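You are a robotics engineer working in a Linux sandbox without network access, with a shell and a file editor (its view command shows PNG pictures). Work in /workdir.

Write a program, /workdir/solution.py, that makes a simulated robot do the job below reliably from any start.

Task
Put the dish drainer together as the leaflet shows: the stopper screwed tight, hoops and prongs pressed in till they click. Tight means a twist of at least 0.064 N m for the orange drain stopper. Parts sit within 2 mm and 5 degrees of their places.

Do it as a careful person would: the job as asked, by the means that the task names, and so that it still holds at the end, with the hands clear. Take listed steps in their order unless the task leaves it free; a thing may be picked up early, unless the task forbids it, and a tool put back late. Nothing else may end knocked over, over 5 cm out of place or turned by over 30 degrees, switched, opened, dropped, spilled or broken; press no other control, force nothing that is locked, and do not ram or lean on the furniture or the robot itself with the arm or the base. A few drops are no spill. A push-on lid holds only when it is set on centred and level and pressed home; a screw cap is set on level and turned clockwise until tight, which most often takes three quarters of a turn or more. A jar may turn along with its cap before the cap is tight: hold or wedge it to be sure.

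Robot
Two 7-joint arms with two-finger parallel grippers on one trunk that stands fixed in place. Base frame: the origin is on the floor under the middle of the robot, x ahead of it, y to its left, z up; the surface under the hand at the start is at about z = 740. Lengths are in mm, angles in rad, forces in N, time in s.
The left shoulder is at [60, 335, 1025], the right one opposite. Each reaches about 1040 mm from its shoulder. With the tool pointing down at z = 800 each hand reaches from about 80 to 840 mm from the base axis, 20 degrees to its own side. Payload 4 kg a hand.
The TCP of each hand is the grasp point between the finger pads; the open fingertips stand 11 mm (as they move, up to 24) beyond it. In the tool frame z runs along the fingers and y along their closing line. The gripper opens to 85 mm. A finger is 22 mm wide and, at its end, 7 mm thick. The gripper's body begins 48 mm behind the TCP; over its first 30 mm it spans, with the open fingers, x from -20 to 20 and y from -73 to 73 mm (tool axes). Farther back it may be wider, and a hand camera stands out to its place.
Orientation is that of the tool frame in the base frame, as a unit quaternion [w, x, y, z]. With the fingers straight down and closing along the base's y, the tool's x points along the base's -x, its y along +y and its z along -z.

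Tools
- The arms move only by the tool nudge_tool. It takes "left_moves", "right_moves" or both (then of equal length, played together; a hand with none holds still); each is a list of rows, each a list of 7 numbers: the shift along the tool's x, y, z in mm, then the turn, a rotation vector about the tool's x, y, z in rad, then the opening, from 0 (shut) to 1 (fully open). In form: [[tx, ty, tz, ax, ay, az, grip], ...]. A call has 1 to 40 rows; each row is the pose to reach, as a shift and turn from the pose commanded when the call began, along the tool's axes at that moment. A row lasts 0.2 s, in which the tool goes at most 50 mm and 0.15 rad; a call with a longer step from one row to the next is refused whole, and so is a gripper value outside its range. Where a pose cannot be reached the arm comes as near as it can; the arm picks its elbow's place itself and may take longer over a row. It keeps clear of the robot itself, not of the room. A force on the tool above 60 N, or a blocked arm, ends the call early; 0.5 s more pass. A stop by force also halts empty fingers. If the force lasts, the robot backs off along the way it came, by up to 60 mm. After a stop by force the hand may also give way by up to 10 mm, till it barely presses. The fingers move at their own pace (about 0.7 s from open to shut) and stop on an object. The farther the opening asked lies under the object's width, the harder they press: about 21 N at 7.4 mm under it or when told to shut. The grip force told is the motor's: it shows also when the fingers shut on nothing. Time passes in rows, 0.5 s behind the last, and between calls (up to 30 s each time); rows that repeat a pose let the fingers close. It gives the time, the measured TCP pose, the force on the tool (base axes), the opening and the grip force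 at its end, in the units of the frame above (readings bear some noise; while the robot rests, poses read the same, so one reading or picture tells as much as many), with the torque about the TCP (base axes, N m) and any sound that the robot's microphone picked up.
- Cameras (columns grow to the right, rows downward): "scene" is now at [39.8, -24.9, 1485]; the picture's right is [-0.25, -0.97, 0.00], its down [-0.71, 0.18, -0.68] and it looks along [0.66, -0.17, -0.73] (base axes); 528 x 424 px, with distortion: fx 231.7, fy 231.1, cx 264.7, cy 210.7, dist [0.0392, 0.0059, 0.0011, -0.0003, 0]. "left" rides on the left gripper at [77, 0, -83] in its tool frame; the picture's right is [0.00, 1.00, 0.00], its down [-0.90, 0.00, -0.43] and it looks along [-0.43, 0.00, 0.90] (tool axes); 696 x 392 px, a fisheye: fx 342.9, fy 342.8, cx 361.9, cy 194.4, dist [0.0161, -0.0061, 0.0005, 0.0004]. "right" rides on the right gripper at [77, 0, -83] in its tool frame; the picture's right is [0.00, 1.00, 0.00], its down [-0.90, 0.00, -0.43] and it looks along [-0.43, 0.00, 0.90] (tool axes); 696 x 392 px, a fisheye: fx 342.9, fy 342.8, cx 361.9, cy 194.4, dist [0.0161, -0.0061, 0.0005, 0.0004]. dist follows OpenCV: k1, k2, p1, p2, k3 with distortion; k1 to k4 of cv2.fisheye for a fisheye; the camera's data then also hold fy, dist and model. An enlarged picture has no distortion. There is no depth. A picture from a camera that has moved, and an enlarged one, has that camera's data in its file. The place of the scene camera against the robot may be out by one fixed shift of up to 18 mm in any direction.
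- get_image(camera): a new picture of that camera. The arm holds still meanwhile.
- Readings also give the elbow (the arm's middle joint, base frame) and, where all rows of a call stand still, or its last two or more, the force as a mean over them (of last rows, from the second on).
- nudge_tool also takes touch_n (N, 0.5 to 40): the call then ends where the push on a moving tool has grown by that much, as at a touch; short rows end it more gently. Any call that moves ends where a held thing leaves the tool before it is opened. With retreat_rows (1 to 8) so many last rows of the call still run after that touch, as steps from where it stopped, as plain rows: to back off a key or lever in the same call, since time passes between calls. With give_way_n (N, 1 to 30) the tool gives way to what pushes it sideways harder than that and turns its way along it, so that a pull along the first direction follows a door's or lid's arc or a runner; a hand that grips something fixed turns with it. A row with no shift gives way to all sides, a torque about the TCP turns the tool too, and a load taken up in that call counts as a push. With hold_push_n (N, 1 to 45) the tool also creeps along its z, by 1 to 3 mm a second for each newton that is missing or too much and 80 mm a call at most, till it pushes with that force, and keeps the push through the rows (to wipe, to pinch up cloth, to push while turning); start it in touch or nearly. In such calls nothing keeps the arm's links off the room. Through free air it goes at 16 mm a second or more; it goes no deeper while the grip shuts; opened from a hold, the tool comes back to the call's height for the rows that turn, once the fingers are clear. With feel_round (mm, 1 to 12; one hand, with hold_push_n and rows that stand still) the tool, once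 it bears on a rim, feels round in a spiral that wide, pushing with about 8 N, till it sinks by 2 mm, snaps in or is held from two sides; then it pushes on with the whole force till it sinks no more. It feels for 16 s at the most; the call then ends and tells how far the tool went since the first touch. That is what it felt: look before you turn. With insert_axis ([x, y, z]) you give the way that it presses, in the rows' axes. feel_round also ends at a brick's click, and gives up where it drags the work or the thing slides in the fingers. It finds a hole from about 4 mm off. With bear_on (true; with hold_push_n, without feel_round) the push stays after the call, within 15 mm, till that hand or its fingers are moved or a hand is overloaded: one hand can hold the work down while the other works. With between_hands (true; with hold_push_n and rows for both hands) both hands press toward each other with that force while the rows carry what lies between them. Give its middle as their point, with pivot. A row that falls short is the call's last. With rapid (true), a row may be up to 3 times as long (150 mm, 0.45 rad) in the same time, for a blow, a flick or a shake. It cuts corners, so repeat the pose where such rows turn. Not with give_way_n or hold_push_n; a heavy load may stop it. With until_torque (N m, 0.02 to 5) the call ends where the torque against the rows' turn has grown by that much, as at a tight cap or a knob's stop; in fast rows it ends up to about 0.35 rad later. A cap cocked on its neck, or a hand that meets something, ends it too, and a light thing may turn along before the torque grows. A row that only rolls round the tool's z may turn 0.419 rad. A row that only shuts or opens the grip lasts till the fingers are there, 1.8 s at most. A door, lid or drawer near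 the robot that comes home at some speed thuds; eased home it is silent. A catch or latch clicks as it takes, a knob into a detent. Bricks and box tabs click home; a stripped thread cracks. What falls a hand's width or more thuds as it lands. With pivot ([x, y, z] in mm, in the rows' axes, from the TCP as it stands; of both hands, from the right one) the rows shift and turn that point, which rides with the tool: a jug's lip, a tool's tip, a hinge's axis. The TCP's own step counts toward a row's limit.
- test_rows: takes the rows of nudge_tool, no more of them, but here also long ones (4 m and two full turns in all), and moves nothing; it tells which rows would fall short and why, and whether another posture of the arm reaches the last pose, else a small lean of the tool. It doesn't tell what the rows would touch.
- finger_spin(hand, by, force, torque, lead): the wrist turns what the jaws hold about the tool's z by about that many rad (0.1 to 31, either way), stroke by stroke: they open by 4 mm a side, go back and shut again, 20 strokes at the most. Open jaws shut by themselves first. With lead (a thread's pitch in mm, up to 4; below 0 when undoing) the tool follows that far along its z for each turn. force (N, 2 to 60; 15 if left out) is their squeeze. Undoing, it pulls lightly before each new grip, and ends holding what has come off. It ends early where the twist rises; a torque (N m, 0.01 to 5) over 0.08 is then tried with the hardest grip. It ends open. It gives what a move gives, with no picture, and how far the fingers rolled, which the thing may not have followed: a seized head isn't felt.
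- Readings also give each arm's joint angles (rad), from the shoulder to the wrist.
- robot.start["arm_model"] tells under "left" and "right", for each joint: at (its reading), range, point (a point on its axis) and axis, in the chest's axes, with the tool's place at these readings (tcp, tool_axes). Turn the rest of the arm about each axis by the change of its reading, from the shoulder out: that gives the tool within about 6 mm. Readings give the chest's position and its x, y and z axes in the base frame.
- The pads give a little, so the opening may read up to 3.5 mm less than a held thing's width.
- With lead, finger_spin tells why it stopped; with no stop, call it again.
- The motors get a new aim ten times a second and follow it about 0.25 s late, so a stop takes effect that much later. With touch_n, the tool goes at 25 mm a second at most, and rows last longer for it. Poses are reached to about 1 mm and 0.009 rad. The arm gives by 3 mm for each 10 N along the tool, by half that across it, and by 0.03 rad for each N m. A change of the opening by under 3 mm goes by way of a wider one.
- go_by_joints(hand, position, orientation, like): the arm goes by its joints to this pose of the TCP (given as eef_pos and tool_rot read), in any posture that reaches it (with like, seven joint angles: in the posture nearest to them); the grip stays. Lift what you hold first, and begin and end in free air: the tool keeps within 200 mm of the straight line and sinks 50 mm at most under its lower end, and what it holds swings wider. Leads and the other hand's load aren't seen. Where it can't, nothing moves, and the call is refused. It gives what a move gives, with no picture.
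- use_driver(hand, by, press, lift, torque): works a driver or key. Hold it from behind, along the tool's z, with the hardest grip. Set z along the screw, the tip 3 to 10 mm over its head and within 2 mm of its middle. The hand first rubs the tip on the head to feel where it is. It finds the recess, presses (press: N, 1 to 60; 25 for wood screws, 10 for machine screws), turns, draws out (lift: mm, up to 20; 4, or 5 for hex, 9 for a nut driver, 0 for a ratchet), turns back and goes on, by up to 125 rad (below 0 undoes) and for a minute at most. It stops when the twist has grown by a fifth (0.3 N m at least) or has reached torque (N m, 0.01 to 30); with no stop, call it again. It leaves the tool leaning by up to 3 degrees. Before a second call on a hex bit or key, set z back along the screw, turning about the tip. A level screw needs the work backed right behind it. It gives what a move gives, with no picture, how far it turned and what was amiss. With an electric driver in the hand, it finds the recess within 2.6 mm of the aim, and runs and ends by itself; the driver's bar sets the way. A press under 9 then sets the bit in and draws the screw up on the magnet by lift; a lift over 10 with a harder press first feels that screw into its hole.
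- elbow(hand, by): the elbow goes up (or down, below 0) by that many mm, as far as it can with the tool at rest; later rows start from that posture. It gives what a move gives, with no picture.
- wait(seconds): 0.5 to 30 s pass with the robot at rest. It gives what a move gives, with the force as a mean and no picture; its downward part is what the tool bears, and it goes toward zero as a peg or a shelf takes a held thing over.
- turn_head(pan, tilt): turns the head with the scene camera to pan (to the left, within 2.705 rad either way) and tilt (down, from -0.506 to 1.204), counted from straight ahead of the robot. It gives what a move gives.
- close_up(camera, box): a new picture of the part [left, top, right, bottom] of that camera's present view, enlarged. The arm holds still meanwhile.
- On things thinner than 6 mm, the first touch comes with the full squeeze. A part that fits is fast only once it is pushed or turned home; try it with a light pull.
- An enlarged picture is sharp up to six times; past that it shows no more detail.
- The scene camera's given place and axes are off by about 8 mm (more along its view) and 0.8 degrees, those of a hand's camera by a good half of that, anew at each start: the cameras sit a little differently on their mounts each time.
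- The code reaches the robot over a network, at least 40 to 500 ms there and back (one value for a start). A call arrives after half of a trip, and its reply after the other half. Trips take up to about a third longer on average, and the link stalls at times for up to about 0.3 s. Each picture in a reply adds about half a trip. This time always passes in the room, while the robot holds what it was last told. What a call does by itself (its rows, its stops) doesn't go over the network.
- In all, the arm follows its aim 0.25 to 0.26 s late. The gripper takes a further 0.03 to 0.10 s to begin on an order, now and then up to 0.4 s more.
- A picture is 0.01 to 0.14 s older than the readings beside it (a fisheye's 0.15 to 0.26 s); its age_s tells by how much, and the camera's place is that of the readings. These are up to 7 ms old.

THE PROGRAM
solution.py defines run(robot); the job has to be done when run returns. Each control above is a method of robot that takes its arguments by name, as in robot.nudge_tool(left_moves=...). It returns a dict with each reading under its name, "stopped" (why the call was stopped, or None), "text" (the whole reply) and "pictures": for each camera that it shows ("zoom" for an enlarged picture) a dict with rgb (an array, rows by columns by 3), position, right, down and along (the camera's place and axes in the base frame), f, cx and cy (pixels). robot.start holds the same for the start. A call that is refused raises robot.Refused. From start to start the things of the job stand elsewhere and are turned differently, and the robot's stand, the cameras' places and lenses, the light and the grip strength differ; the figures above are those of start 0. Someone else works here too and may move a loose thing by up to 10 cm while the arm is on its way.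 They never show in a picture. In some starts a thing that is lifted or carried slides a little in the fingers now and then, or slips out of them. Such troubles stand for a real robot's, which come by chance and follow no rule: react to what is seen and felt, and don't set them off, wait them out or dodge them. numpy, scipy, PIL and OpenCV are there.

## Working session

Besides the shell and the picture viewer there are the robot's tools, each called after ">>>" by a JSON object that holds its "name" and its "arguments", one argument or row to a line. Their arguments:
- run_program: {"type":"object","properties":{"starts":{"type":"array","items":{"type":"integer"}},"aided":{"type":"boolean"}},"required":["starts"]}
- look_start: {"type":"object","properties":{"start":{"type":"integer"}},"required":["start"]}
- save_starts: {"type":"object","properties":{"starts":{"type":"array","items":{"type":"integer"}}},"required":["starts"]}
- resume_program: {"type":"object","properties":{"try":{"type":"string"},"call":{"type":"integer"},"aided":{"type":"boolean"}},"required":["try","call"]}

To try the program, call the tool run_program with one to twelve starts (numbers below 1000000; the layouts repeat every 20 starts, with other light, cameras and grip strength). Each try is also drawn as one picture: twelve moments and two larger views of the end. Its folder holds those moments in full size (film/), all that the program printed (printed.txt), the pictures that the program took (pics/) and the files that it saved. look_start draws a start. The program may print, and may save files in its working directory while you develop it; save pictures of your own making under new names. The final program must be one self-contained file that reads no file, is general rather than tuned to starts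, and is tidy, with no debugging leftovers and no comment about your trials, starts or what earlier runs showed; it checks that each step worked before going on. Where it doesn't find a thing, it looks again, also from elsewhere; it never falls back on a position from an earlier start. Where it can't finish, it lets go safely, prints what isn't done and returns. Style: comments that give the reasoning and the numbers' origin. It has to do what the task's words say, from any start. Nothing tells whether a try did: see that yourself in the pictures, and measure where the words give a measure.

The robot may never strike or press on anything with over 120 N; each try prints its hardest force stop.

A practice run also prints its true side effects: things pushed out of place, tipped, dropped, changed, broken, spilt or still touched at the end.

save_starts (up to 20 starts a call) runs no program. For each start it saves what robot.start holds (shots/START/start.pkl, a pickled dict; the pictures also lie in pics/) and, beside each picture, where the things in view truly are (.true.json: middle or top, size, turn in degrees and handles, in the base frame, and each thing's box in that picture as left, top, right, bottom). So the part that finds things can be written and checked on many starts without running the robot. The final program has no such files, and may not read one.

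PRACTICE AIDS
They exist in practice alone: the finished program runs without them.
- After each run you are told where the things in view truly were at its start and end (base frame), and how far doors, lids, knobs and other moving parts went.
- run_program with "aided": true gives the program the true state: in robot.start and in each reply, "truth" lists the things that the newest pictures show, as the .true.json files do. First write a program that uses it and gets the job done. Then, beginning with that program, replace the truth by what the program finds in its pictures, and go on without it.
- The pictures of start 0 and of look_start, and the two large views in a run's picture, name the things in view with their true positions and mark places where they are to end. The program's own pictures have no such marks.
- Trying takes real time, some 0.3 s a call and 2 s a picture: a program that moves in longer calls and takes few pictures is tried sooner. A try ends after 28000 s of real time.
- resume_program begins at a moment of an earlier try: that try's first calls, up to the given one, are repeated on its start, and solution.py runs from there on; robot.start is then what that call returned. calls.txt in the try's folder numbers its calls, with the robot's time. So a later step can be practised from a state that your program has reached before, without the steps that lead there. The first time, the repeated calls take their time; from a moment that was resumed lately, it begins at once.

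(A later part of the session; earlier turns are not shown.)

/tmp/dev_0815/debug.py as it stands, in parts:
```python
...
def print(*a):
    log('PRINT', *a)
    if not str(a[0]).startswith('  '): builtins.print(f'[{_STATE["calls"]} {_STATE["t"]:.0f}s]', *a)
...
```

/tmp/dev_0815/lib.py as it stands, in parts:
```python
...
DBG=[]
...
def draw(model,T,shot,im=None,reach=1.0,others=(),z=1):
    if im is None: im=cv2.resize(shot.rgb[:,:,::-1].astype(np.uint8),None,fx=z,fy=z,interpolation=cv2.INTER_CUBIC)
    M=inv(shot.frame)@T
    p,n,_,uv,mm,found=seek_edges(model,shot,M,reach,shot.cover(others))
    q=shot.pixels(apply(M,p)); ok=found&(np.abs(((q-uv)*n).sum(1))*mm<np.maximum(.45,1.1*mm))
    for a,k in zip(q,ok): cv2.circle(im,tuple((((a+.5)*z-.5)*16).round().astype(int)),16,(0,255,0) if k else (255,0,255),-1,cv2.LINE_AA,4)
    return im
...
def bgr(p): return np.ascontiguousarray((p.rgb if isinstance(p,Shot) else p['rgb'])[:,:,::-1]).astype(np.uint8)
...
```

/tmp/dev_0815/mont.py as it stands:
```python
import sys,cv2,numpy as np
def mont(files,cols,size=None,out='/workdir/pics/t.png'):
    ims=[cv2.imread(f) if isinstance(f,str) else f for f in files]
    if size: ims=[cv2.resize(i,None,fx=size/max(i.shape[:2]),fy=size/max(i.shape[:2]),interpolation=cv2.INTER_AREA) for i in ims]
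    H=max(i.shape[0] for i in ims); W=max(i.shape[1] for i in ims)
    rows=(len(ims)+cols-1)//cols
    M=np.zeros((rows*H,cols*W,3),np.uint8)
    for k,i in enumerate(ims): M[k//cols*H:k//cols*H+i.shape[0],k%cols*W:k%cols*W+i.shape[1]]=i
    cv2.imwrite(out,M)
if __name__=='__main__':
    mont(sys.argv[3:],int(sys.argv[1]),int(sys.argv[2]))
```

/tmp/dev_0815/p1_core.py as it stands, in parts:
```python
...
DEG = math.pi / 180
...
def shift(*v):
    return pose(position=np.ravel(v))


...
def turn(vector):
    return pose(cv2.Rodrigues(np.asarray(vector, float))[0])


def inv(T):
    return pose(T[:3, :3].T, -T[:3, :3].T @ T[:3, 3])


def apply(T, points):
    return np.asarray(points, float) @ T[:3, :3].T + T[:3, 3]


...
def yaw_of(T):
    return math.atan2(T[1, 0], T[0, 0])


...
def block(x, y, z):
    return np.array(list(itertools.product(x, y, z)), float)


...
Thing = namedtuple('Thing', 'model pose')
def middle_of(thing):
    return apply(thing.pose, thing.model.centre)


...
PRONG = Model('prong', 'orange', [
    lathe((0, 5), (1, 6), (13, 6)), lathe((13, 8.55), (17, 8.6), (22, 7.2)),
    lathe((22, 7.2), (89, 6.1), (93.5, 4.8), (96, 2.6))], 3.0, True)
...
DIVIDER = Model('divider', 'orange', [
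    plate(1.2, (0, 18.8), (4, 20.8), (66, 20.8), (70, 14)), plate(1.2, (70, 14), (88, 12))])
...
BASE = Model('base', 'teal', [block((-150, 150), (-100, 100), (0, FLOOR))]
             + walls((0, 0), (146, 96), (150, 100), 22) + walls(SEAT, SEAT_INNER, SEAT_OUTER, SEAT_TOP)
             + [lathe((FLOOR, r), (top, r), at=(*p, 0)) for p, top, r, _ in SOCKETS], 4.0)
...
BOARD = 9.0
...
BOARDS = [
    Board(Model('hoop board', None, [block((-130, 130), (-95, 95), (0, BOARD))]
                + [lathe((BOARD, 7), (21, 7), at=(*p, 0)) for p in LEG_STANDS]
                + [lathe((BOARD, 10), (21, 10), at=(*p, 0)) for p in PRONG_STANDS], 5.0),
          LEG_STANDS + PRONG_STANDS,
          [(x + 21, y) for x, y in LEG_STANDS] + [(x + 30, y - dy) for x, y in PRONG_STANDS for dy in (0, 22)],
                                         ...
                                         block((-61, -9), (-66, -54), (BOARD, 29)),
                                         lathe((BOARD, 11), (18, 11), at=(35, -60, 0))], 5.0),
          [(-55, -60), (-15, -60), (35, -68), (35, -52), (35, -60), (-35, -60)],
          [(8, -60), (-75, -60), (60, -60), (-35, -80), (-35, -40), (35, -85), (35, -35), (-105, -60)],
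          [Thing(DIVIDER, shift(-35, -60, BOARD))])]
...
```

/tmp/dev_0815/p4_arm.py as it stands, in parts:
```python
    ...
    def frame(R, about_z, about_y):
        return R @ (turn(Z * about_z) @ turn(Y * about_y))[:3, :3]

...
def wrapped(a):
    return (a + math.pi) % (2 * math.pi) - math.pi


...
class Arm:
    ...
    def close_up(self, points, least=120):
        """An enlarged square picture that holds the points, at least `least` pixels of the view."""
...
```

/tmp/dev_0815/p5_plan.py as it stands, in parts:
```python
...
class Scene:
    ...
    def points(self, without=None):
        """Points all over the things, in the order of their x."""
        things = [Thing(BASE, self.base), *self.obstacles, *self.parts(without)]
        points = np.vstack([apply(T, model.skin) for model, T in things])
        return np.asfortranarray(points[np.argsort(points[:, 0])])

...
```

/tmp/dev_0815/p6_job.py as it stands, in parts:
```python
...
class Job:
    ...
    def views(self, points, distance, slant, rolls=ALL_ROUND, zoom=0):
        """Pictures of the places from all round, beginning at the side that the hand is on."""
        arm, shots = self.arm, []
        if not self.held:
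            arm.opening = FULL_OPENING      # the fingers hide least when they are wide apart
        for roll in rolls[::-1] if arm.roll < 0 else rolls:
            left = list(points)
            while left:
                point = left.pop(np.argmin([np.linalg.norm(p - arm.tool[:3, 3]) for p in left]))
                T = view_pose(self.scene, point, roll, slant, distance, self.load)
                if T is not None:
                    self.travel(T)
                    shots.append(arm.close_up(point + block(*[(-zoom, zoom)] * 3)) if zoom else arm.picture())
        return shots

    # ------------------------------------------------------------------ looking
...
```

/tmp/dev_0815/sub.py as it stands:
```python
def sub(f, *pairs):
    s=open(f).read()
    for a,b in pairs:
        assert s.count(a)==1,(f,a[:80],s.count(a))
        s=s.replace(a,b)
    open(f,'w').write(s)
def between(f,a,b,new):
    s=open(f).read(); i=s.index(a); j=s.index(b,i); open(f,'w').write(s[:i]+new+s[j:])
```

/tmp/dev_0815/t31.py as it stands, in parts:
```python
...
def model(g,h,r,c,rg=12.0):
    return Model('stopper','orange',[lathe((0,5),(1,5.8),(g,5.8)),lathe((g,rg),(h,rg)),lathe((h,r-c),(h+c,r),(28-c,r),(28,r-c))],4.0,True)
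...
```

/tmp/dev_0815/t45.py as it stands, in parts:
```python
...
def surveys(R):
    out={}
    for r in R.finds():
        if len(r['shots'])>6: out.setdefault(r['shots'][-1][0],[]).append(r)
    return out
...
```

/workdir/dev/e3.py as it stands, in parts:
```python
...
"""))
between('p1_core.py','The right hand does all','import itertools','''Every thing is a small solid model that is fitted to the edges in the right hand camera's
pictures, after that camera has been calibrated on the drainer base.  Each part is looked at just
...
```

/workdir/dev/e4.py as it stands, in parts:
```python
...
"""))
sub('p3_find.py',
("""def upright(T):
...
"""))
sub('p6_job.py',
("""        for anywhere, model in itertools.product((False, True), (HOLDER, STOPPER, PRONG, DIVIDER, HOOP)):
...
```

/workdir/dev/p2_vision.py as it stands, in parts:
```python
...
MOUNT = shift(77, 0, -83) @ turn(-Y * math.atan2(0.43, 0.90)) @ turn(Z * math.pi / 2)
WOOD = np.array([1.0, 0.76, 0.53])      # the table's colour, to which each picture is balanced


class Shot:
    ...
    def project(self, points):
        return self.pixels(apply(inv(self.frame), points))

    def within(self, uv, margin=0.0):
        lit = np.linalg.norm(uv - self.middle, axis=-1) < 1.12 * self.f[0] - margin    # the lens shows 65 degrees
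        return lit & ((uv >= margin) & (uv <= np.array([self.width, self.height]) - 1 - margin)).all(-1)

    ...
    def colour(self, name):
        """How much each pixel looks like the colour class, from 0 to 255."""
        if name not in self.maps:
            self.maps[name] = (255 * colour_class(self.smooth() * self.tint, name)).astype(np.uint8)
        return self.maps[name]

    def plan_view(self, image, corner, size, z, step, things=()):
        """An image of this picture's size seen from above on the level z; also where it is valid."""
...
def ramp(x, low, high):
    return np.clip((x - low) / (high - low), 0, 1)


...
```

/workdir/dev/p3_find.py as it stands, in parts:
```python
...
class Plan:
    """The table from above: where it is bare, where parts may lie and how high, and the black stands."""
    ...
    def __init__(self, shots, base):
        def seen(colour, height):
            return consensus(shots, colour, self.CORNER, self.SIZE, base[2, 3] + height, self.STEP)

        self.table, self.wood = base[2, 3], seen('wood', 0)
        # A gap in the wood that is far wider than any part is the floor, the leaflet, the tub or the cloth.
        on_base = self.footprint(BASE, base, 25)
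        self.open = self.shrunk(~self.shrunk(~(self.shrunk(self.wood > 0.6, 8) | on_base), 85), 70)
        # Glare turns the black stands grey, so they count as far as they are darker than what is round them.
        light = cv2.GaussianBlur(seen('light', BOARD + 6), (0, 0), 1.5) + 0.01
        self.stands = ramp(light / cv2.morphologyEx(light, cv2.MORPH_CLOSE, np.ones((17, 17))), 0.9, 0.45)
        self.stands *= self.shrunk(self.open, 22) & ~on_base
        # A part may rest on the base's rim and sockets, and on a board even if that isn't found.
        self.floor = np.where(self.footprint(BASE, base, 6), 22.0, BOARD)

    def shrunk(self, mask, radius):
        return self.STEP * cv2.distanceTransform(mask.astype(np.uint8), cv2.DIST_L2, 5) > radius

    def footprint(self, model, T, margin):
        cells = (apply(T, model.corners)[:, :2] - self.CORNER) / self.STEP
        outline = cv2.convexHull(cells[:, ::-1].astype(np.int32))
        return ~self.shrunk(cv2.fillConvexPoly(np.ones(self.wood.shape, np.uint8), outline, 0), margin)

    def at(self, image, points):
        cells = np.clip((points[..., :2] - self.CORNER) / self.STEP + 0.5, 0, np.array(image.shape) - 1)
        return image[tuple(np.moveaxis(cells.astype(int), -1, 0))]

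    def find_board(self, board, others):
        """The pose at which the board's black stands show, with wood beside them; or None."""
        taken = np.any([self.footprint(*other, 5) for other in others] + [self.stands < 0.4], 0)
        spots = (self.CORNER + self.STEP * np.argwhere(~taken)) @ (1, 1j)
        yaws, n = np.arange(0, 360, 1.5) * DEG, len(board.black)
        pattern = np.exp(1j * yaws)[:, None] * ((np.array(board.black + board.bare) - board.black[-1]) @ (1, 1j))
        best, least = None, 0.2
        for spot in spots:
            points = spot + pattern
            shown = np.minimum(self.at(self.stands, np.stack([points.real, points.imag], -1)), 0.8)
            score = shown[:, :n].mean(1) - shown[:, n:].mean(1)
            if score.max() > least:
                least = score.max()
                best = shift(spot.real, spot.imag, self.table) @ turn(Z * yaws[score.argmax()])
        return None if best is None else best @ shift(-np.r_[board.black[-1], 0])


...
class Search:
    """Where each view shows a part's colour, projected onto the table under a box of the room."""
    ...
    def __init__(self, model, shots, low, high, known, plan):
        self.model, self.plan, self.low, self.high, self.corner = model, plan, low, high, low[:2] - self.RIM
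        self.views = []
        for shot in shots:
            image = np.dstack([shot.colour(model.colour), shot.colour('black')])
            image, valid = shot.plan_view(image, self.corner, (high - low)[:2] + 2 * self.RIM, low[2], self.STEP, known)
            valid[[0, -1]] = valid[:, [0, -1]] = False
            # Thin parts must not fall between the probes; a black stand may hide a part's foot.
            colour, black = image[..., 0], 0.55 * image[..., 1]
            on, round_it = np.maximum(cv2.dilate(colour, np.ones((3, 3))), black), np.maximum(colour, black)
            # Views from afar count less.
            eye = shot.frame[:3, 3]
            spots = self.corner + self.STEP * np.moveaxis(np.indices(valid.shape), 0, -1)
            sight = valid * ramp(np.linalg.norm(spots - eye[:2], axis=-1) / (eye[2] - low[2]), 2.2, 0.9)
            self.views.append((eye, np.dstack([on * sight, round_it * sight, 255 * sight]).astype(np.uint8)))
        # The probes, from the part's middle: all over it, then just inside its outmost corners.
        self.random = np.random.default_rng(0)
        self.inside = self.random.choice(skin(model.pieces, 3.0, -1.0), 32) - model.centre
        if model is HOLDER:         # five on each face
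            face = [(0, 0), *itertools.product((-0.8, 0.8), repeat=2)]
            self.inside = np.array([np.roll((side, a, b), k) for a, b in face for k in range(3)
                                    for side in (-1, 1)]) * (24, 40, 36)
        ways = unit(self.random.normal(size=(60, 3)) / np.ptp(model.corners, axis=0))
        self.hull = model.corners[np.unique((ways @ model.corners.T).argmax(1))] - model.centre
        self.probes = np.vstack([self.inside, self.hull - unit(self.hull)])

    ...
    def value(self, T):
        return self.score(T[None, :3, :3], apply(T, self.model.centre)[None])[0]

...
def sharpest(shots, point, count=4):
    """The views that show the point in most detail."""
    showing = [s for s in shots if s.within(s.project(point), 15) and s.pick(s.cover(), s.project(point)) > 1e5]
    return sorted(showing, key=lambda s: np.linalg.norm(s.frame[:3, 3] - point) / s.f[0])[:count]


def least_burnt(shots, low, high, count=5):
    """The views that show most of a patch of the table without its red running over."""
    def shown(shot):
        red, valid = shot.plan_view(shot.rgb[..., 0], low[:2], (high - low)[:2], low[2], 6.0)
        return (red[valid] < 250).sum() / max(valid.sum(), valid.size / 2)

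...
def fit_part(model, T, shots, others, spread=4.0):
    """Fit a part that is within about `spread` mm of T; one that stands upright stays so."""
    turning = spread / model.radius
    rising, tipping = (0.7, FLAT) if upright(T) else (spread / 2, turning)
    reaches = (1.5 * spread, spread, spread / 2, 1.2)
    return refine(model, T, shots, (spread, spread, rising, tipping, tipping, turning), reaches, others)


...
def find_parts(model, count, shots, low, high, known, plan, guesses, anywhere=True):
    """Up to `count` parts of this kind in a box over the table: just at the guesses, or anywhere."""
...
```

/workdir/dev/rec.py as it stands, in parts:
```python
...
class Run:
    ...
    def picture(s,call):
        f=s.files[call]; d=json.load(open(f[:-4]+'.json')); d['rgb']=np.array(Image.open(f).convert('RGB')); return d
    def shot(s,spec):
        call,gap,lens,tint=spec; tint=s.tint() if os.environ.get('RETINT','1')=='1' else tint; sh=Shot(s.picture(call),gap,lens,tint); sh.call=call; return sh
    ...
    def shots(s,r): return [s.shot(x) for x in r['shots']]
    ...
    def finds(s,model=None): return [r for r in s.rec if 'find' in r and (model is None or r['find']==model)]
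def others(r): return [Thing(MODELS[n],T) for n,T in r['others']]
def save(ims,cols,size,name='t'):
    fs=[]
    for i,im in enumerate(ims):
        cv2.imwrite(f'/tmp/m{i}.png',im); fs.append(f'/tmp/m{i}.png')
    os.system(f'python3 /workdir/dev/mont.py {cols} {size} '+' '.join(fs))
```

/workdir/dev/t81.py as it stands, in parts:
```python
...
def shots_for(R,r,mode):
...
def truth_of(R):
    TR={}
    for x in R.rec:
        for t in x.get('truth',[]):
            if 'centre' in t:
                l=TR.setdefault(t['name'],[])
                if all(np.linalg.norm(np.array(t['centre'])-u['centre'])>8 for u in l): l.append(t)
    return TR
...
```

View /workdir/pics/t.png

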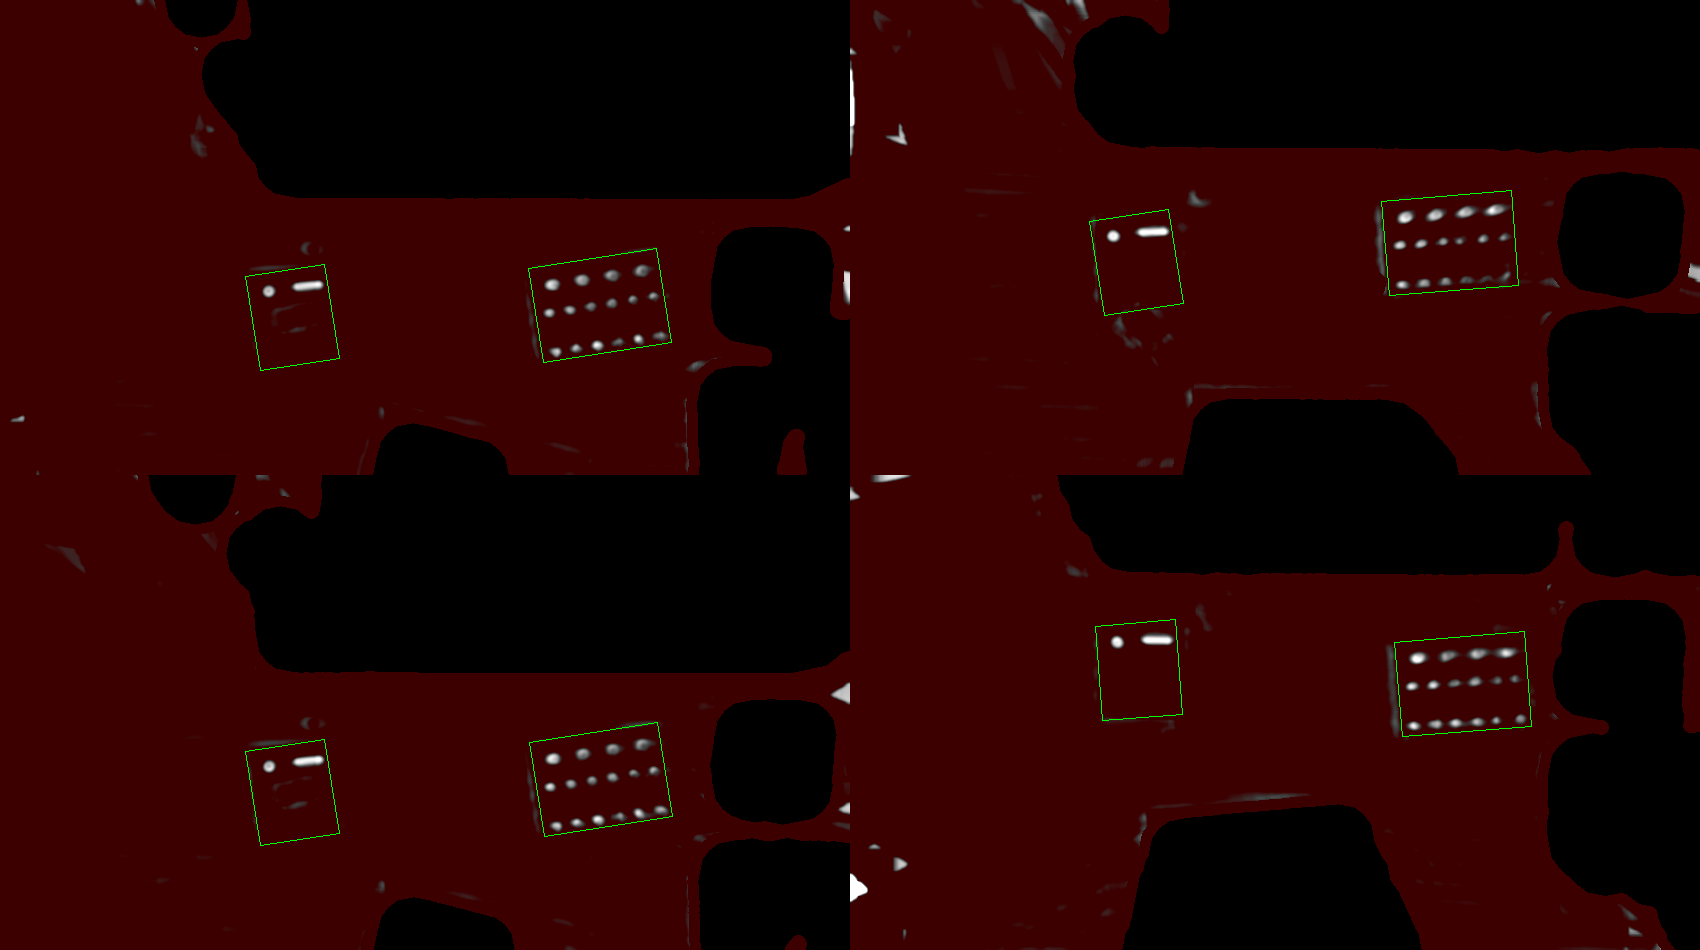

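```bash
cd /workdir/dev; export OMP_NUM_THREADS=1 OPENBLAS_NUM_THREADS=1; python3 - <<'E'
from sub import *
sub('p3_find.py',("""        light = cv2.GaussianBlur(seen('light', BOARD + 6), (0, 0), 1.5) + 0.01
        self.stands = ramp(light / cv2.morphologyEx(light, cv2.MORPH_CLOSE, np.ones((17, 17))), 0.9, 0.45)
        self.stands *= self.shrunk(self.open, 22) & ~on_base
""","""        light = seen('light', BOARD + 6) + 0.01
        dark = ramp(light / cv2.morphologyEx(light, cv2.MORPH_CLOSE, np.ones((17, 17))), 0.9, 0.45)
        self.stands = cv2.GaussianBlur(dark, (0, 0), 2) * (self.shrunk(self.open, 22) & ~on_base)
        self.stands *= self.footprint(BASE, base, 500)
"""),("shown = np.minimum(self.at(self.stands, np.stack([points.real, points.imag], -1)), 0.8)","shown = self.at(self.stands, np.stack([points.real, points.imag], -1))"),
("best, least = None, 0.2","best, least = None, 0.3"))
E
cat > t85.py <<'E'
from rec import *
from t81 import shots_for
from t45 import surveys
from multiprocessing import Pool
def one(job):
    name,call=job; R=Run(name); r=surveys(R)[call][0]; S=shots_for(R,r,'wa')
    i=[k for k,x in enumerate(R.rec) if x is r][0]; base=[x['base'] for x in R.rec[i:] if 'base' in x][0]
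    TR={t['name']:t for x in R.rec if 'truth' in x and x['call']<=call for t in x['truth']}
    P=Plan(S,base); bs=[]; line=f'{name[:3]}_{name[9:]}:{call}'
    for b in BOARDS:
        T=P.find_board(b,bs)
        if T is None: line+=' **none'; continue
        bs.append(Thing(b.model,T)); t=TR.get(b.model.name)
        sh=P.at(P.stands,apply(T,np.c_[np.array(b.black+b.bare),np.zeros(len(b.black+b.bare))])); k=len(b.black)
        line+=' %.2f'%(sh[:k].mean()-sh[k:].mean())
        if t: e=np.linalg.norm(T[:2,3]-t['centre'][:2]); a=abs(wrapped(yaw_of(T)-t['yaw']*DEG))/DEG; line+=f' {"**" if e>8 or a>5 else ""}{e:.0f}mm/{a:.0f}d'
    return line
if __name__=='__main__':
    jobs=[]
    for a in sys.argv[1:]:
        for d in sorted(glob.glob(f'/workdir/runs/{a}')):
            d=os.path.basename(d)
            if os.path.exists(f'/workdir/runs/{d}/rec.pkl'): jobs+=[(d,c) for c in list(surveys(Run(d)))[:3]]
    with Pool(2) as p: print(' ; '.join(p.map(one,jobs)))
E
time python3 t85.py '013_*' '014_*' '026_*' '021_*'
```

```text
013_20:58 0.50 6mm/0d 0.71 **4mm/5d ; 013_21:58 0.59 3mm/1d 0.75 3mm/2d ; 013_22:63 0.64 4mm/1d 0.69 **4mm/6d ; 013_23:62 0.57 5mm/0d 0.71 5mm/2d ; 013_24:58 0.59 5mm/0d 0.74 2mm/4d ; 013_25:62 0.62 5mm/0d 0.73 2mm/4d ; 013_26:64 0.66 7mm/0d 0.69 2mm/4d ; 013_27:58 0.54 2mm/1d 0.76 3mm/4d ; 013_28:58 0.57 2mm/1d 0.76 4mm/2d ; 013_29:65 0.59 3mm/0d 0.70 2mm/2d ; 014_30:64 0.55 5mm/0d 0.71 **6mm/9d ; 014_31:62 0.53 4mm/1d 0.75 **4mm/7d ; 014_32:62 0.60 4mm/1d 0.58 4mm/3d ; 014_33:62 0.58 4mm/0d 0.81 **3mm/9d ; 014_34:58 0.55 1mm/0d 0.73 2mm/3d ; 014_35:62 0.63 2mm/0d 0.75 **1mm/7d ; 014_36:62 0.53 4mm/0d 0.76 4mm/4d ; 014_37:58 0.48 2mm/0d 0.78 **4mm/8d ; 014_38:62 0.56 5mm/0d 0.75 **3mm/9d ; 014_39:58 0.59 3mm/1d 0.71 **3mm/9d ; 026_1264:87 0.64 7mm/0d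 0.72 2mm/4d ; 026_1344:85 0.63 4mm/0d 0.72 2mm/4d ; 026_2000:81 0.56 4mm/0d 0.75 **3mm/5d ; 026_2002:90 0.62 5mm/1d 0.70 **4mm/7d ; 026_2020:88 0.47 6mm/0d 0.75 6mm/2d ; 026_2021:84 0.52 3mm/1d 0.76 3mm/2d ; 026_224:86 0.60 4mm/0d 0.71 2mm/4d ; 026_88:95 0.53 4mm/1d 0.77 4mm/2d ; 021_69:72 0.62 2mm/0d 0.74 2mm/5d ; 021_69:208 0.62 4mm/0d 0.77 3mm/5d ; 021_69:365 0.62 2mm/0d 0.77 3mm/5d ; 021_70:71 0.65 3mm/0d 0.79 **4mm/9d ; 021_70:152 0.66 3mm/0d 0.78 **4mm/9d ; 021_70:235 0.66 3mm/0d 0.79 **4mm/9d ; 021_84:65 0.62 5mm/0d 0.75 2mm/4d ; 021_84:134 0.63 4mm/0d 0.76 2mm/4d ; 021_85:71 0.56 5mm/0d 0.74 2mm/4d ; 021_85:203 0.48 5mm/0d 0.75 3mm/4d ; 021_85:365 0.47 5mm/0d 0.77 1mm/5d ; 021_86:73 0.61 5mm/0d 0.78 2mm/4d ; 021_86:706 0.88 3mm/1d 0.78 2mm/4d ; 021_87:74 0.61 3mm/1d 0.76 2mm/4d ; 021_87:165 0.55 6mm/1d 0.75 2mm/4d ; 021_87:374 0.59 6mm/1d 0.76 2mm/4d ; 021_88:71 0.54 4mm/1d 0.76 4mm/2d ; 021_88:229 0.56 4mm/1d 0.73 2mm/2d ; 021_88:438 0.70 2mm/0d 0.73 4mm/2d
real	1m3.559s
user	1m55.902s
sys	0m3.039s
```

```bash
cd /workdir/dev; export OMP_NUM_THREADS=1 OPENBLAS_NUM_THREADS=1; cat > t86.py <<'E'
from rec import *
from t81 import shots_for
from t45 import surveys
for d in sorted(glob.glob('/workdir/runs/01[34]_*')):
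    R=Run(os.path.basename(d)); call=list(surveys(R))[0]; r=surveys(R)[call][0]; S=shots_for(R,r,'wa')
    base=[x['base'] for x in R.rec if 'base' in x][0]
    TR={t['name']:t for x in R.rec if 'truth' in x and x['call']<=call for t in x['truth']}
    t=TR.get('fittings board')
    if not t: continue
    P=Plan(S,base); T=shift(*t['centre'][:2],740)@turn(Z*t['yaw']*DEG)
    g=np.stack(np.meshgrid(np.arange(-80,80.),np.arange(-95,-20.),0,indexing='ij'),-1)[:,:,0]; w=P.at(P.stands,apply(T,g))**2
    out=[]
    for m in (g[...,0]<5,g[...,0]>=5): out.append(np.round((g[m][:,:2]*w[m][:,None]).sum(0)/w[m].sum(),1).tolist())
    dv=TR['orange cutlery divider']
    print(os.path.basename(d),t['yaw'],out,np.round(apply(inv(T),dv['centre'])[:2],1),dv['yaw']-t['yaw'])
E
python3 t86.py
```

```text
013_start20 -88.0 [[-33.9, -59.7], [45.7, -53.2]] [-34.1 -59.8] 0.0
013_start21 -91.0 [[-36.4, -59.8], [43.3, -54.2]] [-35.  -59.6] 0.0
013_start22 -96.0 [[-35.2, -60.6], [42.3, -52.7]] [-34.9 -60. ] 0.0
013_start23 -88.0 [[-33.9, -59.5], [45.3, -56.4]] [-35.1 -59.8] 0.0
013_start24 -85.0 [[-34.4, -60.2], [43.9, -56.1]] [-35.4 -60.1] 0.0
013_start25 -98.0 [[-35.5, -61.5], [44.8, -56.1]] [-35.9 -60.6] 0.0
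013_start26 -93.0 [[-36.6, -60.6], [43.4, -55.8]] [-35.9 -60. ] 0.0
013_start27 -93.0 [[-34.9, -60.2], [45.0, -53.8]] [-34.9 -59.9] 0.0
013_start28 -83.0 [[-36.3, -59.3], [42.5, -52.2]] [-35.5 -59.1] 0.0
013_start29 -90.0 [[-37.5, -61.3], [41.5, -57.0]] [-35. -60.] 0.0
014_start30 -80.0 [[-35.8, -61.9], [42.4, -55.3]] [-35.1 -60.8] 0.0
014_start31 -106.0 [[-34.8, -58.5], [44.3, -52.3]] [-34.8 -59.9] 0.0
014_start32 -74.0 [[-33.5, -60.8], [45.3, -54.1]] [-34.8 -59.7] 0.0
014_start33 -60.0 [[-33.6, -61.2], [44.5, -53.5]] [-35.  -60.6] 0.0
014_start34 -102.0 [[-36.4, -60.8], [42.6, -55.2]] [-34.4 -59.4] 0.0
014_start35 -77.0 [[-35.7, -61.9], [43.2, -57.2]] [-35.3 -59.6] 0.0
014_start36 -97.0 [[-34.4, -59.9], [45.2, -53.9]] [-34.9 -60.7] 0.0
014_start37 -107.0 [[-36.3, -61.1], [42.5, -54.0]] [-34.7 -60.8] 0.0
014_start38 -80.0 [[-34.4, -61.1], [45.3, -54.7]] [-34.9 -59.8] 0.0
014_start39 -80.0 [[-33.8, -61.5], [44.8, -55.1]] [-34.9 -59.8] 0.0
```

```bash
cd /workdir/dev; export OMP_NUM_THREADS=1 OPENBLAS_NUM_THREADS=1; python3 - <<'E'
from sub import *
sub('p1_core.py',("at=(35, -60, 0))], 5.0),","at=(45, -55, 0))], 5.0),"),
("[(-55, -60), (-15, -60), (35, -68), (35, -52), (35, -60), (-35, -60)]","[(-55, -60), (-15, -60), (45, -61), (45, -49), (45, -55), (-35, -60)]"),
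("[(8, -60), (-75, -60), (60, -60), (-35, -80), (-35, -40), (35, -85), (35, -35), (-105, -60)]","[(12, -58), (-72, -60), (68, -55), (-35, -76), (-35, -44), (45, -76), (45, -34), (-105, -60)]"))
E
python3 t85.py '013_*' '014_*' '026_*' '021_start7*' '020_*' '017_*' '016_*' | sed 's/ ; /\n/g' | awk '/\*\*/{print} END{print NR}';  timeout 500 python3 t81.py '026_*' w wa
```

```text
78
1264 w    n17 **b7 b4 | hol 0.73/1.20 | sto 0.51/0.41 | **pro 4/4 4mm 0d 0.43/0.49 | div 0.55/0.14 | **hoo 6/6 4mm 0d 0.53/0.25 20s
1344 w    n17 b4 b2 | hol 0.76/1.14 | sto 0.72/0.53 | pro 0.78/0.70 | div 0.61/0.20 | hoo 0.76/0.33 19s
2000 w    n17 b4 b2 | hol 0.78/1.29 | sto 0.87/0.71 | pro 0.79/0.70 | div 0.66/0.35 | hoo 0.75/0.50 20s
2002 w    n17 b6 b5 | hol 0.86/1.24 | sto 0.61/0.66 | **pro 4/4 7mm 0d 0.48/0.33 | div 0.55/0.29 | hoo 0.66/0.42 24s
2020 w    n17 b6 b3 | hol 0.74/1.29 | sto 0.82/0.62 | pro 0.61/0.62 | div 0.69/0.31 | hoo 0.72/0.50 19s
2021 w    n17 b3 b2 | hol 0.74/1.12 | **sto 1/1 2mm 7d 0.66/0.76 | pro 0.87/0.72 | div 0.56/0.37 | hoo 0.70/0.52 20s
224  w    n17 b4 b0 | hol 0.68/1.10 | sto 0.65/0.34 | pro 0.58/0.55 | div 0.63/0.20 | hoo 0.67/0.33 20s
88   w    n17 b4 b3 | hol 0.75/1.25 | sto 0.73/0.53 | pro 0.78/0.69 | div 0.43/0.31 | hoo 0.70/0.44 19s
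1264 wa   n28 **b7 b2 | hol 0.73/1.20 | sto 0.78/0.45 | pro 0.80/0.65 | div 0.70/0.23 | hoo 0.63/0.46 35s
1344 wa   n26 b4 b2 | hol 0.85/1.17 | sto 0.82/0.48 | pro 0.83/0.67 | div 0.75/0.24 | hoo 0.80/0.55 25s
2000 wa   n23 b4 b2 | hol 0.89/1.27 | sto 0.82/0.71 | pro 0.85/0.68 | div 0.70/0.37 | hoo 0.76/0.48 23s
2002 wa   n23 b5 b5 | hol 0.87/1.23 | sto 0.80/0.65 | pro 0.68/0.59 | div 0.70/0.33 | hoo 0.66/0.55 21s
2020 wa   n27 b6 b3 | hol 0.77/1.25 | sto 0.90/0.66 | pro 0.84/0.65 | div 0.69/0.30 | hoo 0.75/0.51 26s
2021 wa   n23 b3 b2 | hol 0.83/1.12 | sto 0.71/0.76 | pro 0.90/0.66 | div 0.78/0.36 | hoo 0.74/0.50 23s
224  wa   n28 b4 b0 | hol 0.68/1.16 | sto 0.87/0.46 | pro 0.77/0.58 | div 0.57/0.24 | hoo 0.74/0.29 27s
88   wa   n28 b4 b1 | hol 0.95/1.25 | sto 0.78/0.56 | pro 0.89/0.69 | div 0.67/0.37 | hoo 0.80/0.47 23s
```

```bash
cd /workdir/dev; export OMP_NUM_THREADS=1 OPENBLAS_NUM_THREADS=1; for h in 3 1; do sed -i "s/light = seen('light', BOARD + [0-9])/light = seen('light', BOARD + $h)/" p3_find.py; python3 t85.py '013_*' '014_*' '026_*' | sed 's/ ; /\n/g' | sed 's/\*\*//g; s/mm\// /g; s/d / /g; s/d$//' | awk '{a+=$2;b+=$3;if($3>m)m=$3; if(!n||$2<lo)lo=$2; c+=$5;d+=$6;e+=$7;n++} END{print n,"hoop score",a/n,lo,"err",b/n,m,"fit",c/n,d/n,e/n}'; done
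```

```text
28 hoop score 0.619286 0.53 err 2.03571 5 fit 0.801429 1.96429 0.75
28 hoop score 0.613571 0.49 err 2.57143 5 fit 0.785714 2 0.714286
```

```bash
cd /workdir/dev; export OMP_NUM_THREADS=1 OPENBLAS_NUM_THREADS=1; sed -i "s/light = seen('light', BOARD + [0-9])/light = seen('light', BOARD + 3)/" p3_find.py; cat t72.py; python3 - <<'E'
from sub import *
sub('p3_find.py',("image = np.dstack([shot.colour(model.colour), shot.colour('black')])","image = np.dstack([shot.colour(model.colour), shot.colour('black'), shot.rgb[..., 0]])"),
("""            # Views from afar count less.
""","""            # Views from afar count less, and so do those that are burnt out there.
"""),
("""(eye[2] - low[2]), 2.2, 0.9)
""","""(eye[2] - low[2]), 2.2, 0.9)
            sight *= 1 - 0.8 * cv2.blur((image[..., 2] >= BURNT).astype(float), (11, 11))
"""))
sub('p2_vision.py',("to which each picture is balanced\n","to which each picture is balanced\nBURNT = 250     # from this red on, a colour has lost its hue: orange looks like wood, and wood white\n"))
E
timeout 500 python3 t81.py '026_*' wa; python3 t45.py 021_start88:886:958:1066:1172
```

```text
from rec import *
R=Run('021_start88')
base=[x['base'] for x in R.rec if 'base' in x][-1]
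for call in (886,958,1066,1172):
    r=[r for r in R.finds('divider') if r['shots'][-1][0]==call and r['anywhere']][0]
    S=R.shots(r); c=np.array([413,-509,750.]); l=np.array([408.6,-471])
    P=Plan(S,base); low,high=np.r_[l-160,base[2,3]],np.r_[l+160,855]
    F=find_parts(DIVIDER,1,least_burnt(S,low,high),low,high,others(r),P,[])
    print(call,[(middle_of(f)-c).round(1) for f in F])
# the deeper grasp of the divider, at each layout's base
import json
for n in range(20,40):
    R=Run(f'01[34]_start{n}'); base=[x['base'] for x in R.rec if 'base' in x][-1]
    d=[r for r in R.finds('divider') if r['found']]
    if not d: continue
    sc=Scene(); sc.base=base; sc.fitted=STEPS[:12]; T=d[-1]['found'][0]; part=Thing(DIVIDER,T); sc.loose=[part]
    job=Job.__new__(Job); job.scene=sc
    g,st=plan_pick(sc,part,next(job.destinations(part)),hand_pose((500,-300,900),(0,0),math.pi))
    print(n,g.tool[:3,3].round().tolist(),round(angle(g.tool[:3,2],-Z)/DEG),round(g.cost,2),end=' | ')
1264 wa   n28 b5 b2 | hol 0.73/1.23 | sto 0.77/0.59 | pro 0.80/0.63 | div 0.70/0.24 | hoo 0.70/0.45 26s
1344 wa   n26 b1 b2 | hol 0.85/1.22 | sto 0.84/0.64 | pro 0.81/0.67 | div 0.68/0.25 | hoo 0.79/0.55 23s
2000 wa   n23 b0 b2 | hol 0.89/1.27 | sto 0.82/0.76 | pro 0.87/0.67 | div 0.70/0.36 | hoo 0.77/0.49 22s
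2002 wa   n23 b5 b3 | hol 0.87/1.24 | sto 0.79/0.68 | pro 0.68/0.58 | div 0.68/0.33 | hoo 0.67/0.53 21s
2020 wa   n27 b2 b3 | hol 0.77/1.25 | sto 0.92/0.76 | pro 0.84/0.65 | div 0.69/0.31 | hoo 0.75/0.51 26s
2021 wa   n23 b1 b2 | hol 0.83/1.12 | sto 0.70/0.78 | pro 0.90/0.65 | div 0.78/0.36 | hoo 0.73/0.48 22s
224  wa   n28 b1 b0 | hol 0.68/1.23 | sto 0.85/0.54 | pro 0.76/0.59 | div 0.57/0.26 | hoo 0.74/0.26 28s
88   wa   n28 b0 b2 | hol 0.95/1.27 | sto 0.77/0.69 | pro 0.89/0.69 | div 0.69/0.35 | hoo 0.81/0.50 26s
021_88:886 b2 | **divi 0/1 0.0mm 0d  8s
021_88:958 b2 | **divi 0/1 0.0mm 0d  8s
021_88:1066 b2 | **divi 0/1 0.0mm 0d  14s
021_88:1172 b2 | **divi 0/1 0.0mm 0d  15s
```

```bash
cd /workdir/dev; export OMP_NUM_THREADS=1 OPENBLAS_NUM_THREADS=1; cat > t87.py <<'E'
from rec import *
R=Run('021_start88')
base=[x['base'] for x in R.rec if 'base' in x][-1]
ims=[]
for call in (886,958,1066,1172):
    r=[r for r in R.finds('divider') if r['shots'][-1][0]==call and r['anywhere']][0]
    S=R.shots(r); c=np.array([413,-509,750.]); l=np.array([408.6,-471])
    P=Plan(S,base); low,high=np.r_[l-160,base[2,3]],np.r_[l+160,855]
    for SS in (S,least_burnt(S,low,high)):
        del DBG[:]; F=find_parts(DIVIDER,1,SS,low,high,others(r),P,[])
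        print(call,len(SS),[(middle_of(f)-c).round(1) for f in F],[np.round(d[3:5],2) for d in DBG if F and d[2] is F[0].pose])
    if call==886:
        for s in S:
            uv=s.project(c)
            if s.within(uv,10) and np.linalg.norm(s.frame[:3,3]-c)<600:
                u,v=np.clip(uv.astype(int),50,np.array([s.width,s.height])-50); ims.append(np.vstack([bgr(s)[v-50:v+50,u-50:u+50],np.dstack([s.colour('orange')[v-50:v+50,u-50:u+50]]*3)]))
save(ims,8,230)
E
python3 t87.py
```

```text
886 19 [] []
886 5 [array([-0.3, -0. , -1.2])] [array([0.63, 0.73])]
958 19 [] []
958 5 [array([-0.8, -0.3, -0.7])] [array([0.73, 0.6 ])]
1066 31 [] []
1066 5 [array([-0.9,  0.1, -0.1])] [array([0.9 , 0.52])]
1172 31 [] []
1172 5 [array([-0.6,  0.1, -0.9])] [array([0.65, 0.38])]
```

View /workdir/pics/t.png

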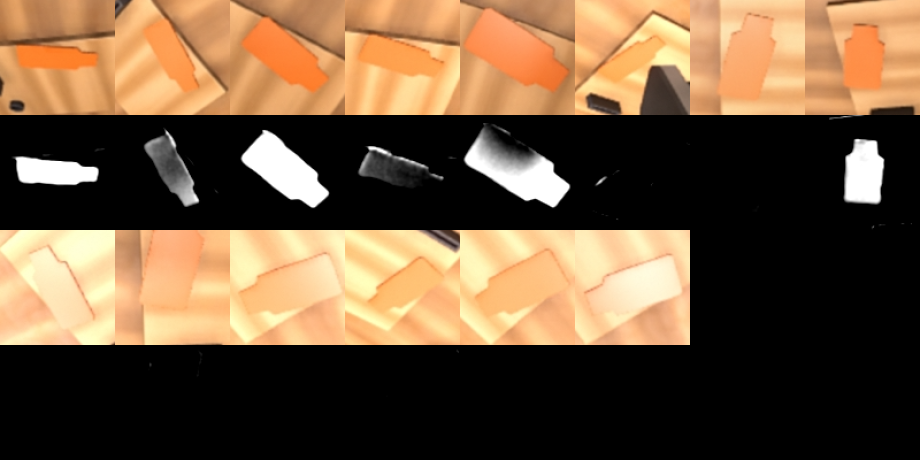

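```bash
cd /workdir/dev; export OMP_NUM_THREADS=1 OPENBLAS_NUM_THREADS=1; python3 - <<'E'
from sub import *
sub('p3_find.py',("(red[valid] < 250)","(red[valid] < BURNT)"))
sub('p6_job.py',("""                    shots.append(arm.close_up(point + block(*[(-zoom, zoom)] * 3)) if zoom else arm.picture())
        return shots
""","""                    shots += [arm.close_up(point + block(*[(-zoom, zoom)] * 3))] if zoom else self.wide_view(point)
        return shots

    def wide_view(self, point):
        \"\"\"A whole picture.  With much of the dark floor in it, the table may be burnt out; a
        close-up is exposed by itself, so such a patch is then taken once more.\"\"\"
        shot = self.arm.picture()
        red, valid = shot.plan_view(shot.rgb[..., 0], point[:2] - 200, (400, 400), point[2], 10.0)
        burnt = point + (10.0 * np.argwhere(valid & (red >= BURNT)) - 200) @ (X, Y)
        return [shot, self.arm.close_up(burnt)] if self.calibrated and len(burnt) > 0.06 * valid.sum() else [shot]
"""))
E
cat /tmp/args | tr ' ' '\n' | wc -l; cat /tmp/args; (timeout 575 python3 t45.py '013_*' '014_*' | cut -c1-150)
```

```text
49
013_start20 013_start21 013_start22 013_start23 013_start24 013_start25 013_start26 013_start27 013_start28 013_start29 014_start30 014_start31 014_start32 014_start33 014_start34 014_start35 014_start36 014_start37 014_start38 014_start39 015_start40:554 015_start41:456 015_start42:252 015_start43:261 015_start45:173 015_start48:559 015_start52:843 015_start58:140 016_start60:132 016_start61:138 017_start62:144:247:367 017_start63:216:299:424 017_start78:513 018_start66:154:237:350 018_start67:153:299:380 018_start69:214:309:413 018_start70:144:225:381 018_start71:156:321:483 019_start207:330:492:681 019_start210:530 020_start66:154:302:453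 020_start67:153:302 020_start69:220:313:464 020_start70:150:254:411 020_start81:146:316 020_start82:154:332 020_start83:165:300 020_start85:216:373:518 020_start87:166 020_start88:230013_20:58 b2 20s
013_21:58 b2 19s
013_22:63 b2 20s
013_23:62 b2 18s
013_24:58 b2 21s
013_25:62 b2 20s
013_26:64 b2 20s
013_27:58 b2 | **stop 1/1 1.6mm 6d 0.84/0.93 21s
013_28:58 b2 21s
013_29:65 b2 22s
014_30:64 b2 | **pron 2/4 0.9mm 0d  24s
014_31:62 b2 19s
014_32:62 b2 | **stop 1/1 1.8mm 14d 0.68/0.81 19s
014_33:62 b2 20s
014_34:58 b2 20s
014_35:62 b2 20s
014_36:62 b2 20s
014_37:58 b2 20s
014_38:62 b2 20s
014_39:58 b2 20s
```

```bash
cd /workdir/dev; export OMP_NUM_THREADS=1 OPENBLAS_NUM_THREADS=1; cat > t88.py <<'E'
from rec import *
from t81 import truth_of
R=Run(sys.argv[1]); r=R.finds()[0]; S=R.shots(r); base=[x['base'] for x in R.rec if 'base' in x][0]; TR=truth_of(R)
P=Plan(S,base); b=BOARDS[0]; T=P.find_board(b,[]); print(S[0].tint,r['shots'][0][3])
se=Search(PRONG,S,r['low'],r['high'],[],P); ims=[]
for m,U in b.places:
    if m is PRONG:
        G=T@U; c=apply(G,m.centre); t=min(TR['orange glass prong'],key=lambda t:np.linalg.norm(c-t['centre']))
        V=sharpest(S,c); F,q=fit_part(m,G,V,[],4); G2=shift(t['centre']-c)@G; F2,q2=fit_part(m,G2,V,[],4)
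        print((c-t['centre']).round(1),(apply(F,m.centre)-t['centre']).round(1),round(q,2),round(se.value(F),2),'from truth',round(q2,2),round(se.value(F2),2),[s.call for s in V])
        for s in V:
            u,v=np.clip(s.project(c).astype(int),60,np.array([s.width,s.height])-60); ims.append(draw(m,F,s,z=3)[3*v-180:3*v+180,3*u-180:3*u+180])
save(ims,4,300)
E
python3 t88.py 014_start30
```

```text
[1.         0.98296571 0.9876365 ] [1.         0.97434196 0.96799814]
[-1.2 -3.2  0.4] [ 0.6 -1.4  0.4] 0.76 0.12 from truth 0.76 0.13 [55]
[-1.8 -2.5  0.4] [ 0.  -0.3  0.4] 0.64 0.17 from truth 0.68 0.13 [55]
[-1.4 -2.7  0.4] [-0.1  0.1  0.4] 0.86 0.61 from truth 0.84 0.6 [55, 16]
[-2.  -3.   0.4] [-0.  -0.8  0.4] 0.93 0.75 from truth 0.93 0.74 [45, 42, 39, 36]
```

View /workdir/pics/t.png

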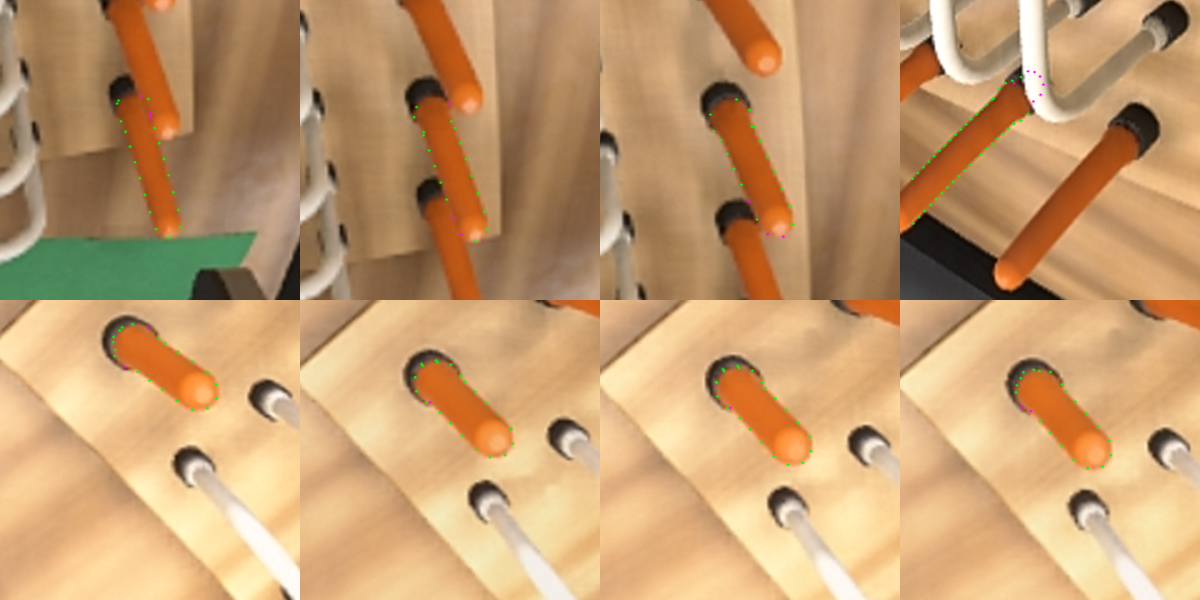

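```bash
cd /workdir/dev; export OMP_NUM_THREADS=1 OPENBLAS_NUM_THREADS=1; ls -la /tmp/*.txt /tmp/*.out 2>/dev/null | tail; tr ' ' '\n' < /tmp/args | tail -n +21 | tr '\n' ' ' > /tmp/args2; python3 t45.py $(cat /tmp/args2) > /tmp/reg_new.txt; grep -c . /tmp/reg_new.txt; grep '\*\*' /tmp/reg_new.txt | cut -c1-150
```

```text
-rw-r--r-- 1 agent agent   806 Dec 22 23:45 /tmp/a.txt
-rw-r--r-- 1 agent agent   800 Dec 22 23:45 /tmp/b.txt
-rw-r--r-- 1 agent agent    23 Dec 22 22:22 /tmp/log.txt
-rw-r--r-- 1 agent agent 16720 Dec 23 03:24 /tmp/p.out
-rw-r--r-- 1 agent agent  3576 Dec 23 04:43 /tmp/reg_new.txt
32
015_42:252 b2 | **stop 0/1 0.0mm 0d  17s
015_43:261 b2 | **stop 1/1 4.1mm 0d 0.48/0.16 15s
015_58:140 b2 | **stop 1/1 2.4mm 8d 0.43/0.74 16s
017_62:144 b2 | **stop 1/1 2.3mm 7d 0.65/0.74 | **pron 4/4 4.7mm 0d 0.76/0.48 26s
017_62:247 b2 | **pron 3/3 4.2mm 0d  | hoop 6/6 3.1mm 0d 0.87/0.82 31s
017_62:367 b2 | **stop 0/1 0.0mm 0d  | hoop 5/5 3.0mm 0d 0.87/0.87 34s
018_69:309 b2 | **stop 1/1 0.8mm 12d 0.69/0.90 | divi 1/1 1.5mm 0d 0.98/0.48 20s
018_70:144 b2 | **hoop 6/6 4.5mm 1d 0.78/0.71 30s
018_70:225 b2 | **hoop 6/6 4.3mm 1d 0.83/0.75 29s
018_70:381 b2 | **hoop 5/5 4.7mm 0d 0.91/0.87 29s
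018_71:483 b2 | **stop 0/1 0.0mm 0d  20smultiprocessing.pool.RemoteTraceback: 
"""
Traceback (most recent call last):
  File "/workdir/dev/t45.py", line 38, in one
    c=apply(f.pose,model.centre); t=min(tr,key=lambda t:np.linalg.norm(c-t['centre']))
                                    ~~~^^^^^^^^^^^^^^^^^^^^^^^^^^^^^^^^^^^^^^^^^^^^^^^
ValueError: min() iterable argument is empty
"""

The above exception was the direct cause of the following exception:

Traceback (most recent call last):
  File "/workdir/dev/t45.py", line 54, in <module>
    for l in p.imap(one,jobs): print(l,flush=True)
             ~~~~~~^^^^^^^^^^
ValueError: min() iterable argument is empty
```

```bash
export OMP_NUM_THREADS=1 OPENBLAS_NUM_THREADS=1; cd /tmp/dev_0815; sed -i 's#/workdir/dev#/tmp/dev_0815#g' lib.py; A="015_start42:252 015_start43:261 017_start62:367 018_start71:483 018_start70:144"; echo old; python3 t45.py $A | cut -c1-130; cd /workdir/dev; B=$(tr ' ' '\n' < /tmp/args | grep ^020 | tr '\n' ' '); echo new;  python3 t45.py $B | tee /tmp/reg_new2.txt | grep '\*\*' | cut -c1-130; grep -c . /tmp/reg_new2.txt
```

```text
old
015_42:252 b2 | **stop 0/1 0.0mm 0d  18s
015_43:261 b2 | **stop 1/1 8.7mm 166d 0.54/0.24 17s
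017_62:367 b2 | **stop 0/1 0.0mm 0d  | pron 3/3 3.4mm 0d 0.61/0.61 | hoop 5/5 3.1mm 0d 0.89/0.86 35s
018_71:483 b2 | **stop 0/1 0.0mm 0d  22s
018_70:144 b2 | divi 1/1 1.3mm 0d 0.55/0.36 | **hoop 6/6 4.4mm 1d 0.78/0.69 37s
new
020_69:313 b2 | **stop 1/1 12.2mm 172d 0.89/0.83 | divi 1/1 1.6mm 1d 0.98/0.94 18s
020_70:411 b2 | **hoop 5/5 4.8mm 2d 0.82/0.67 0.85/0.57 39s
22
```

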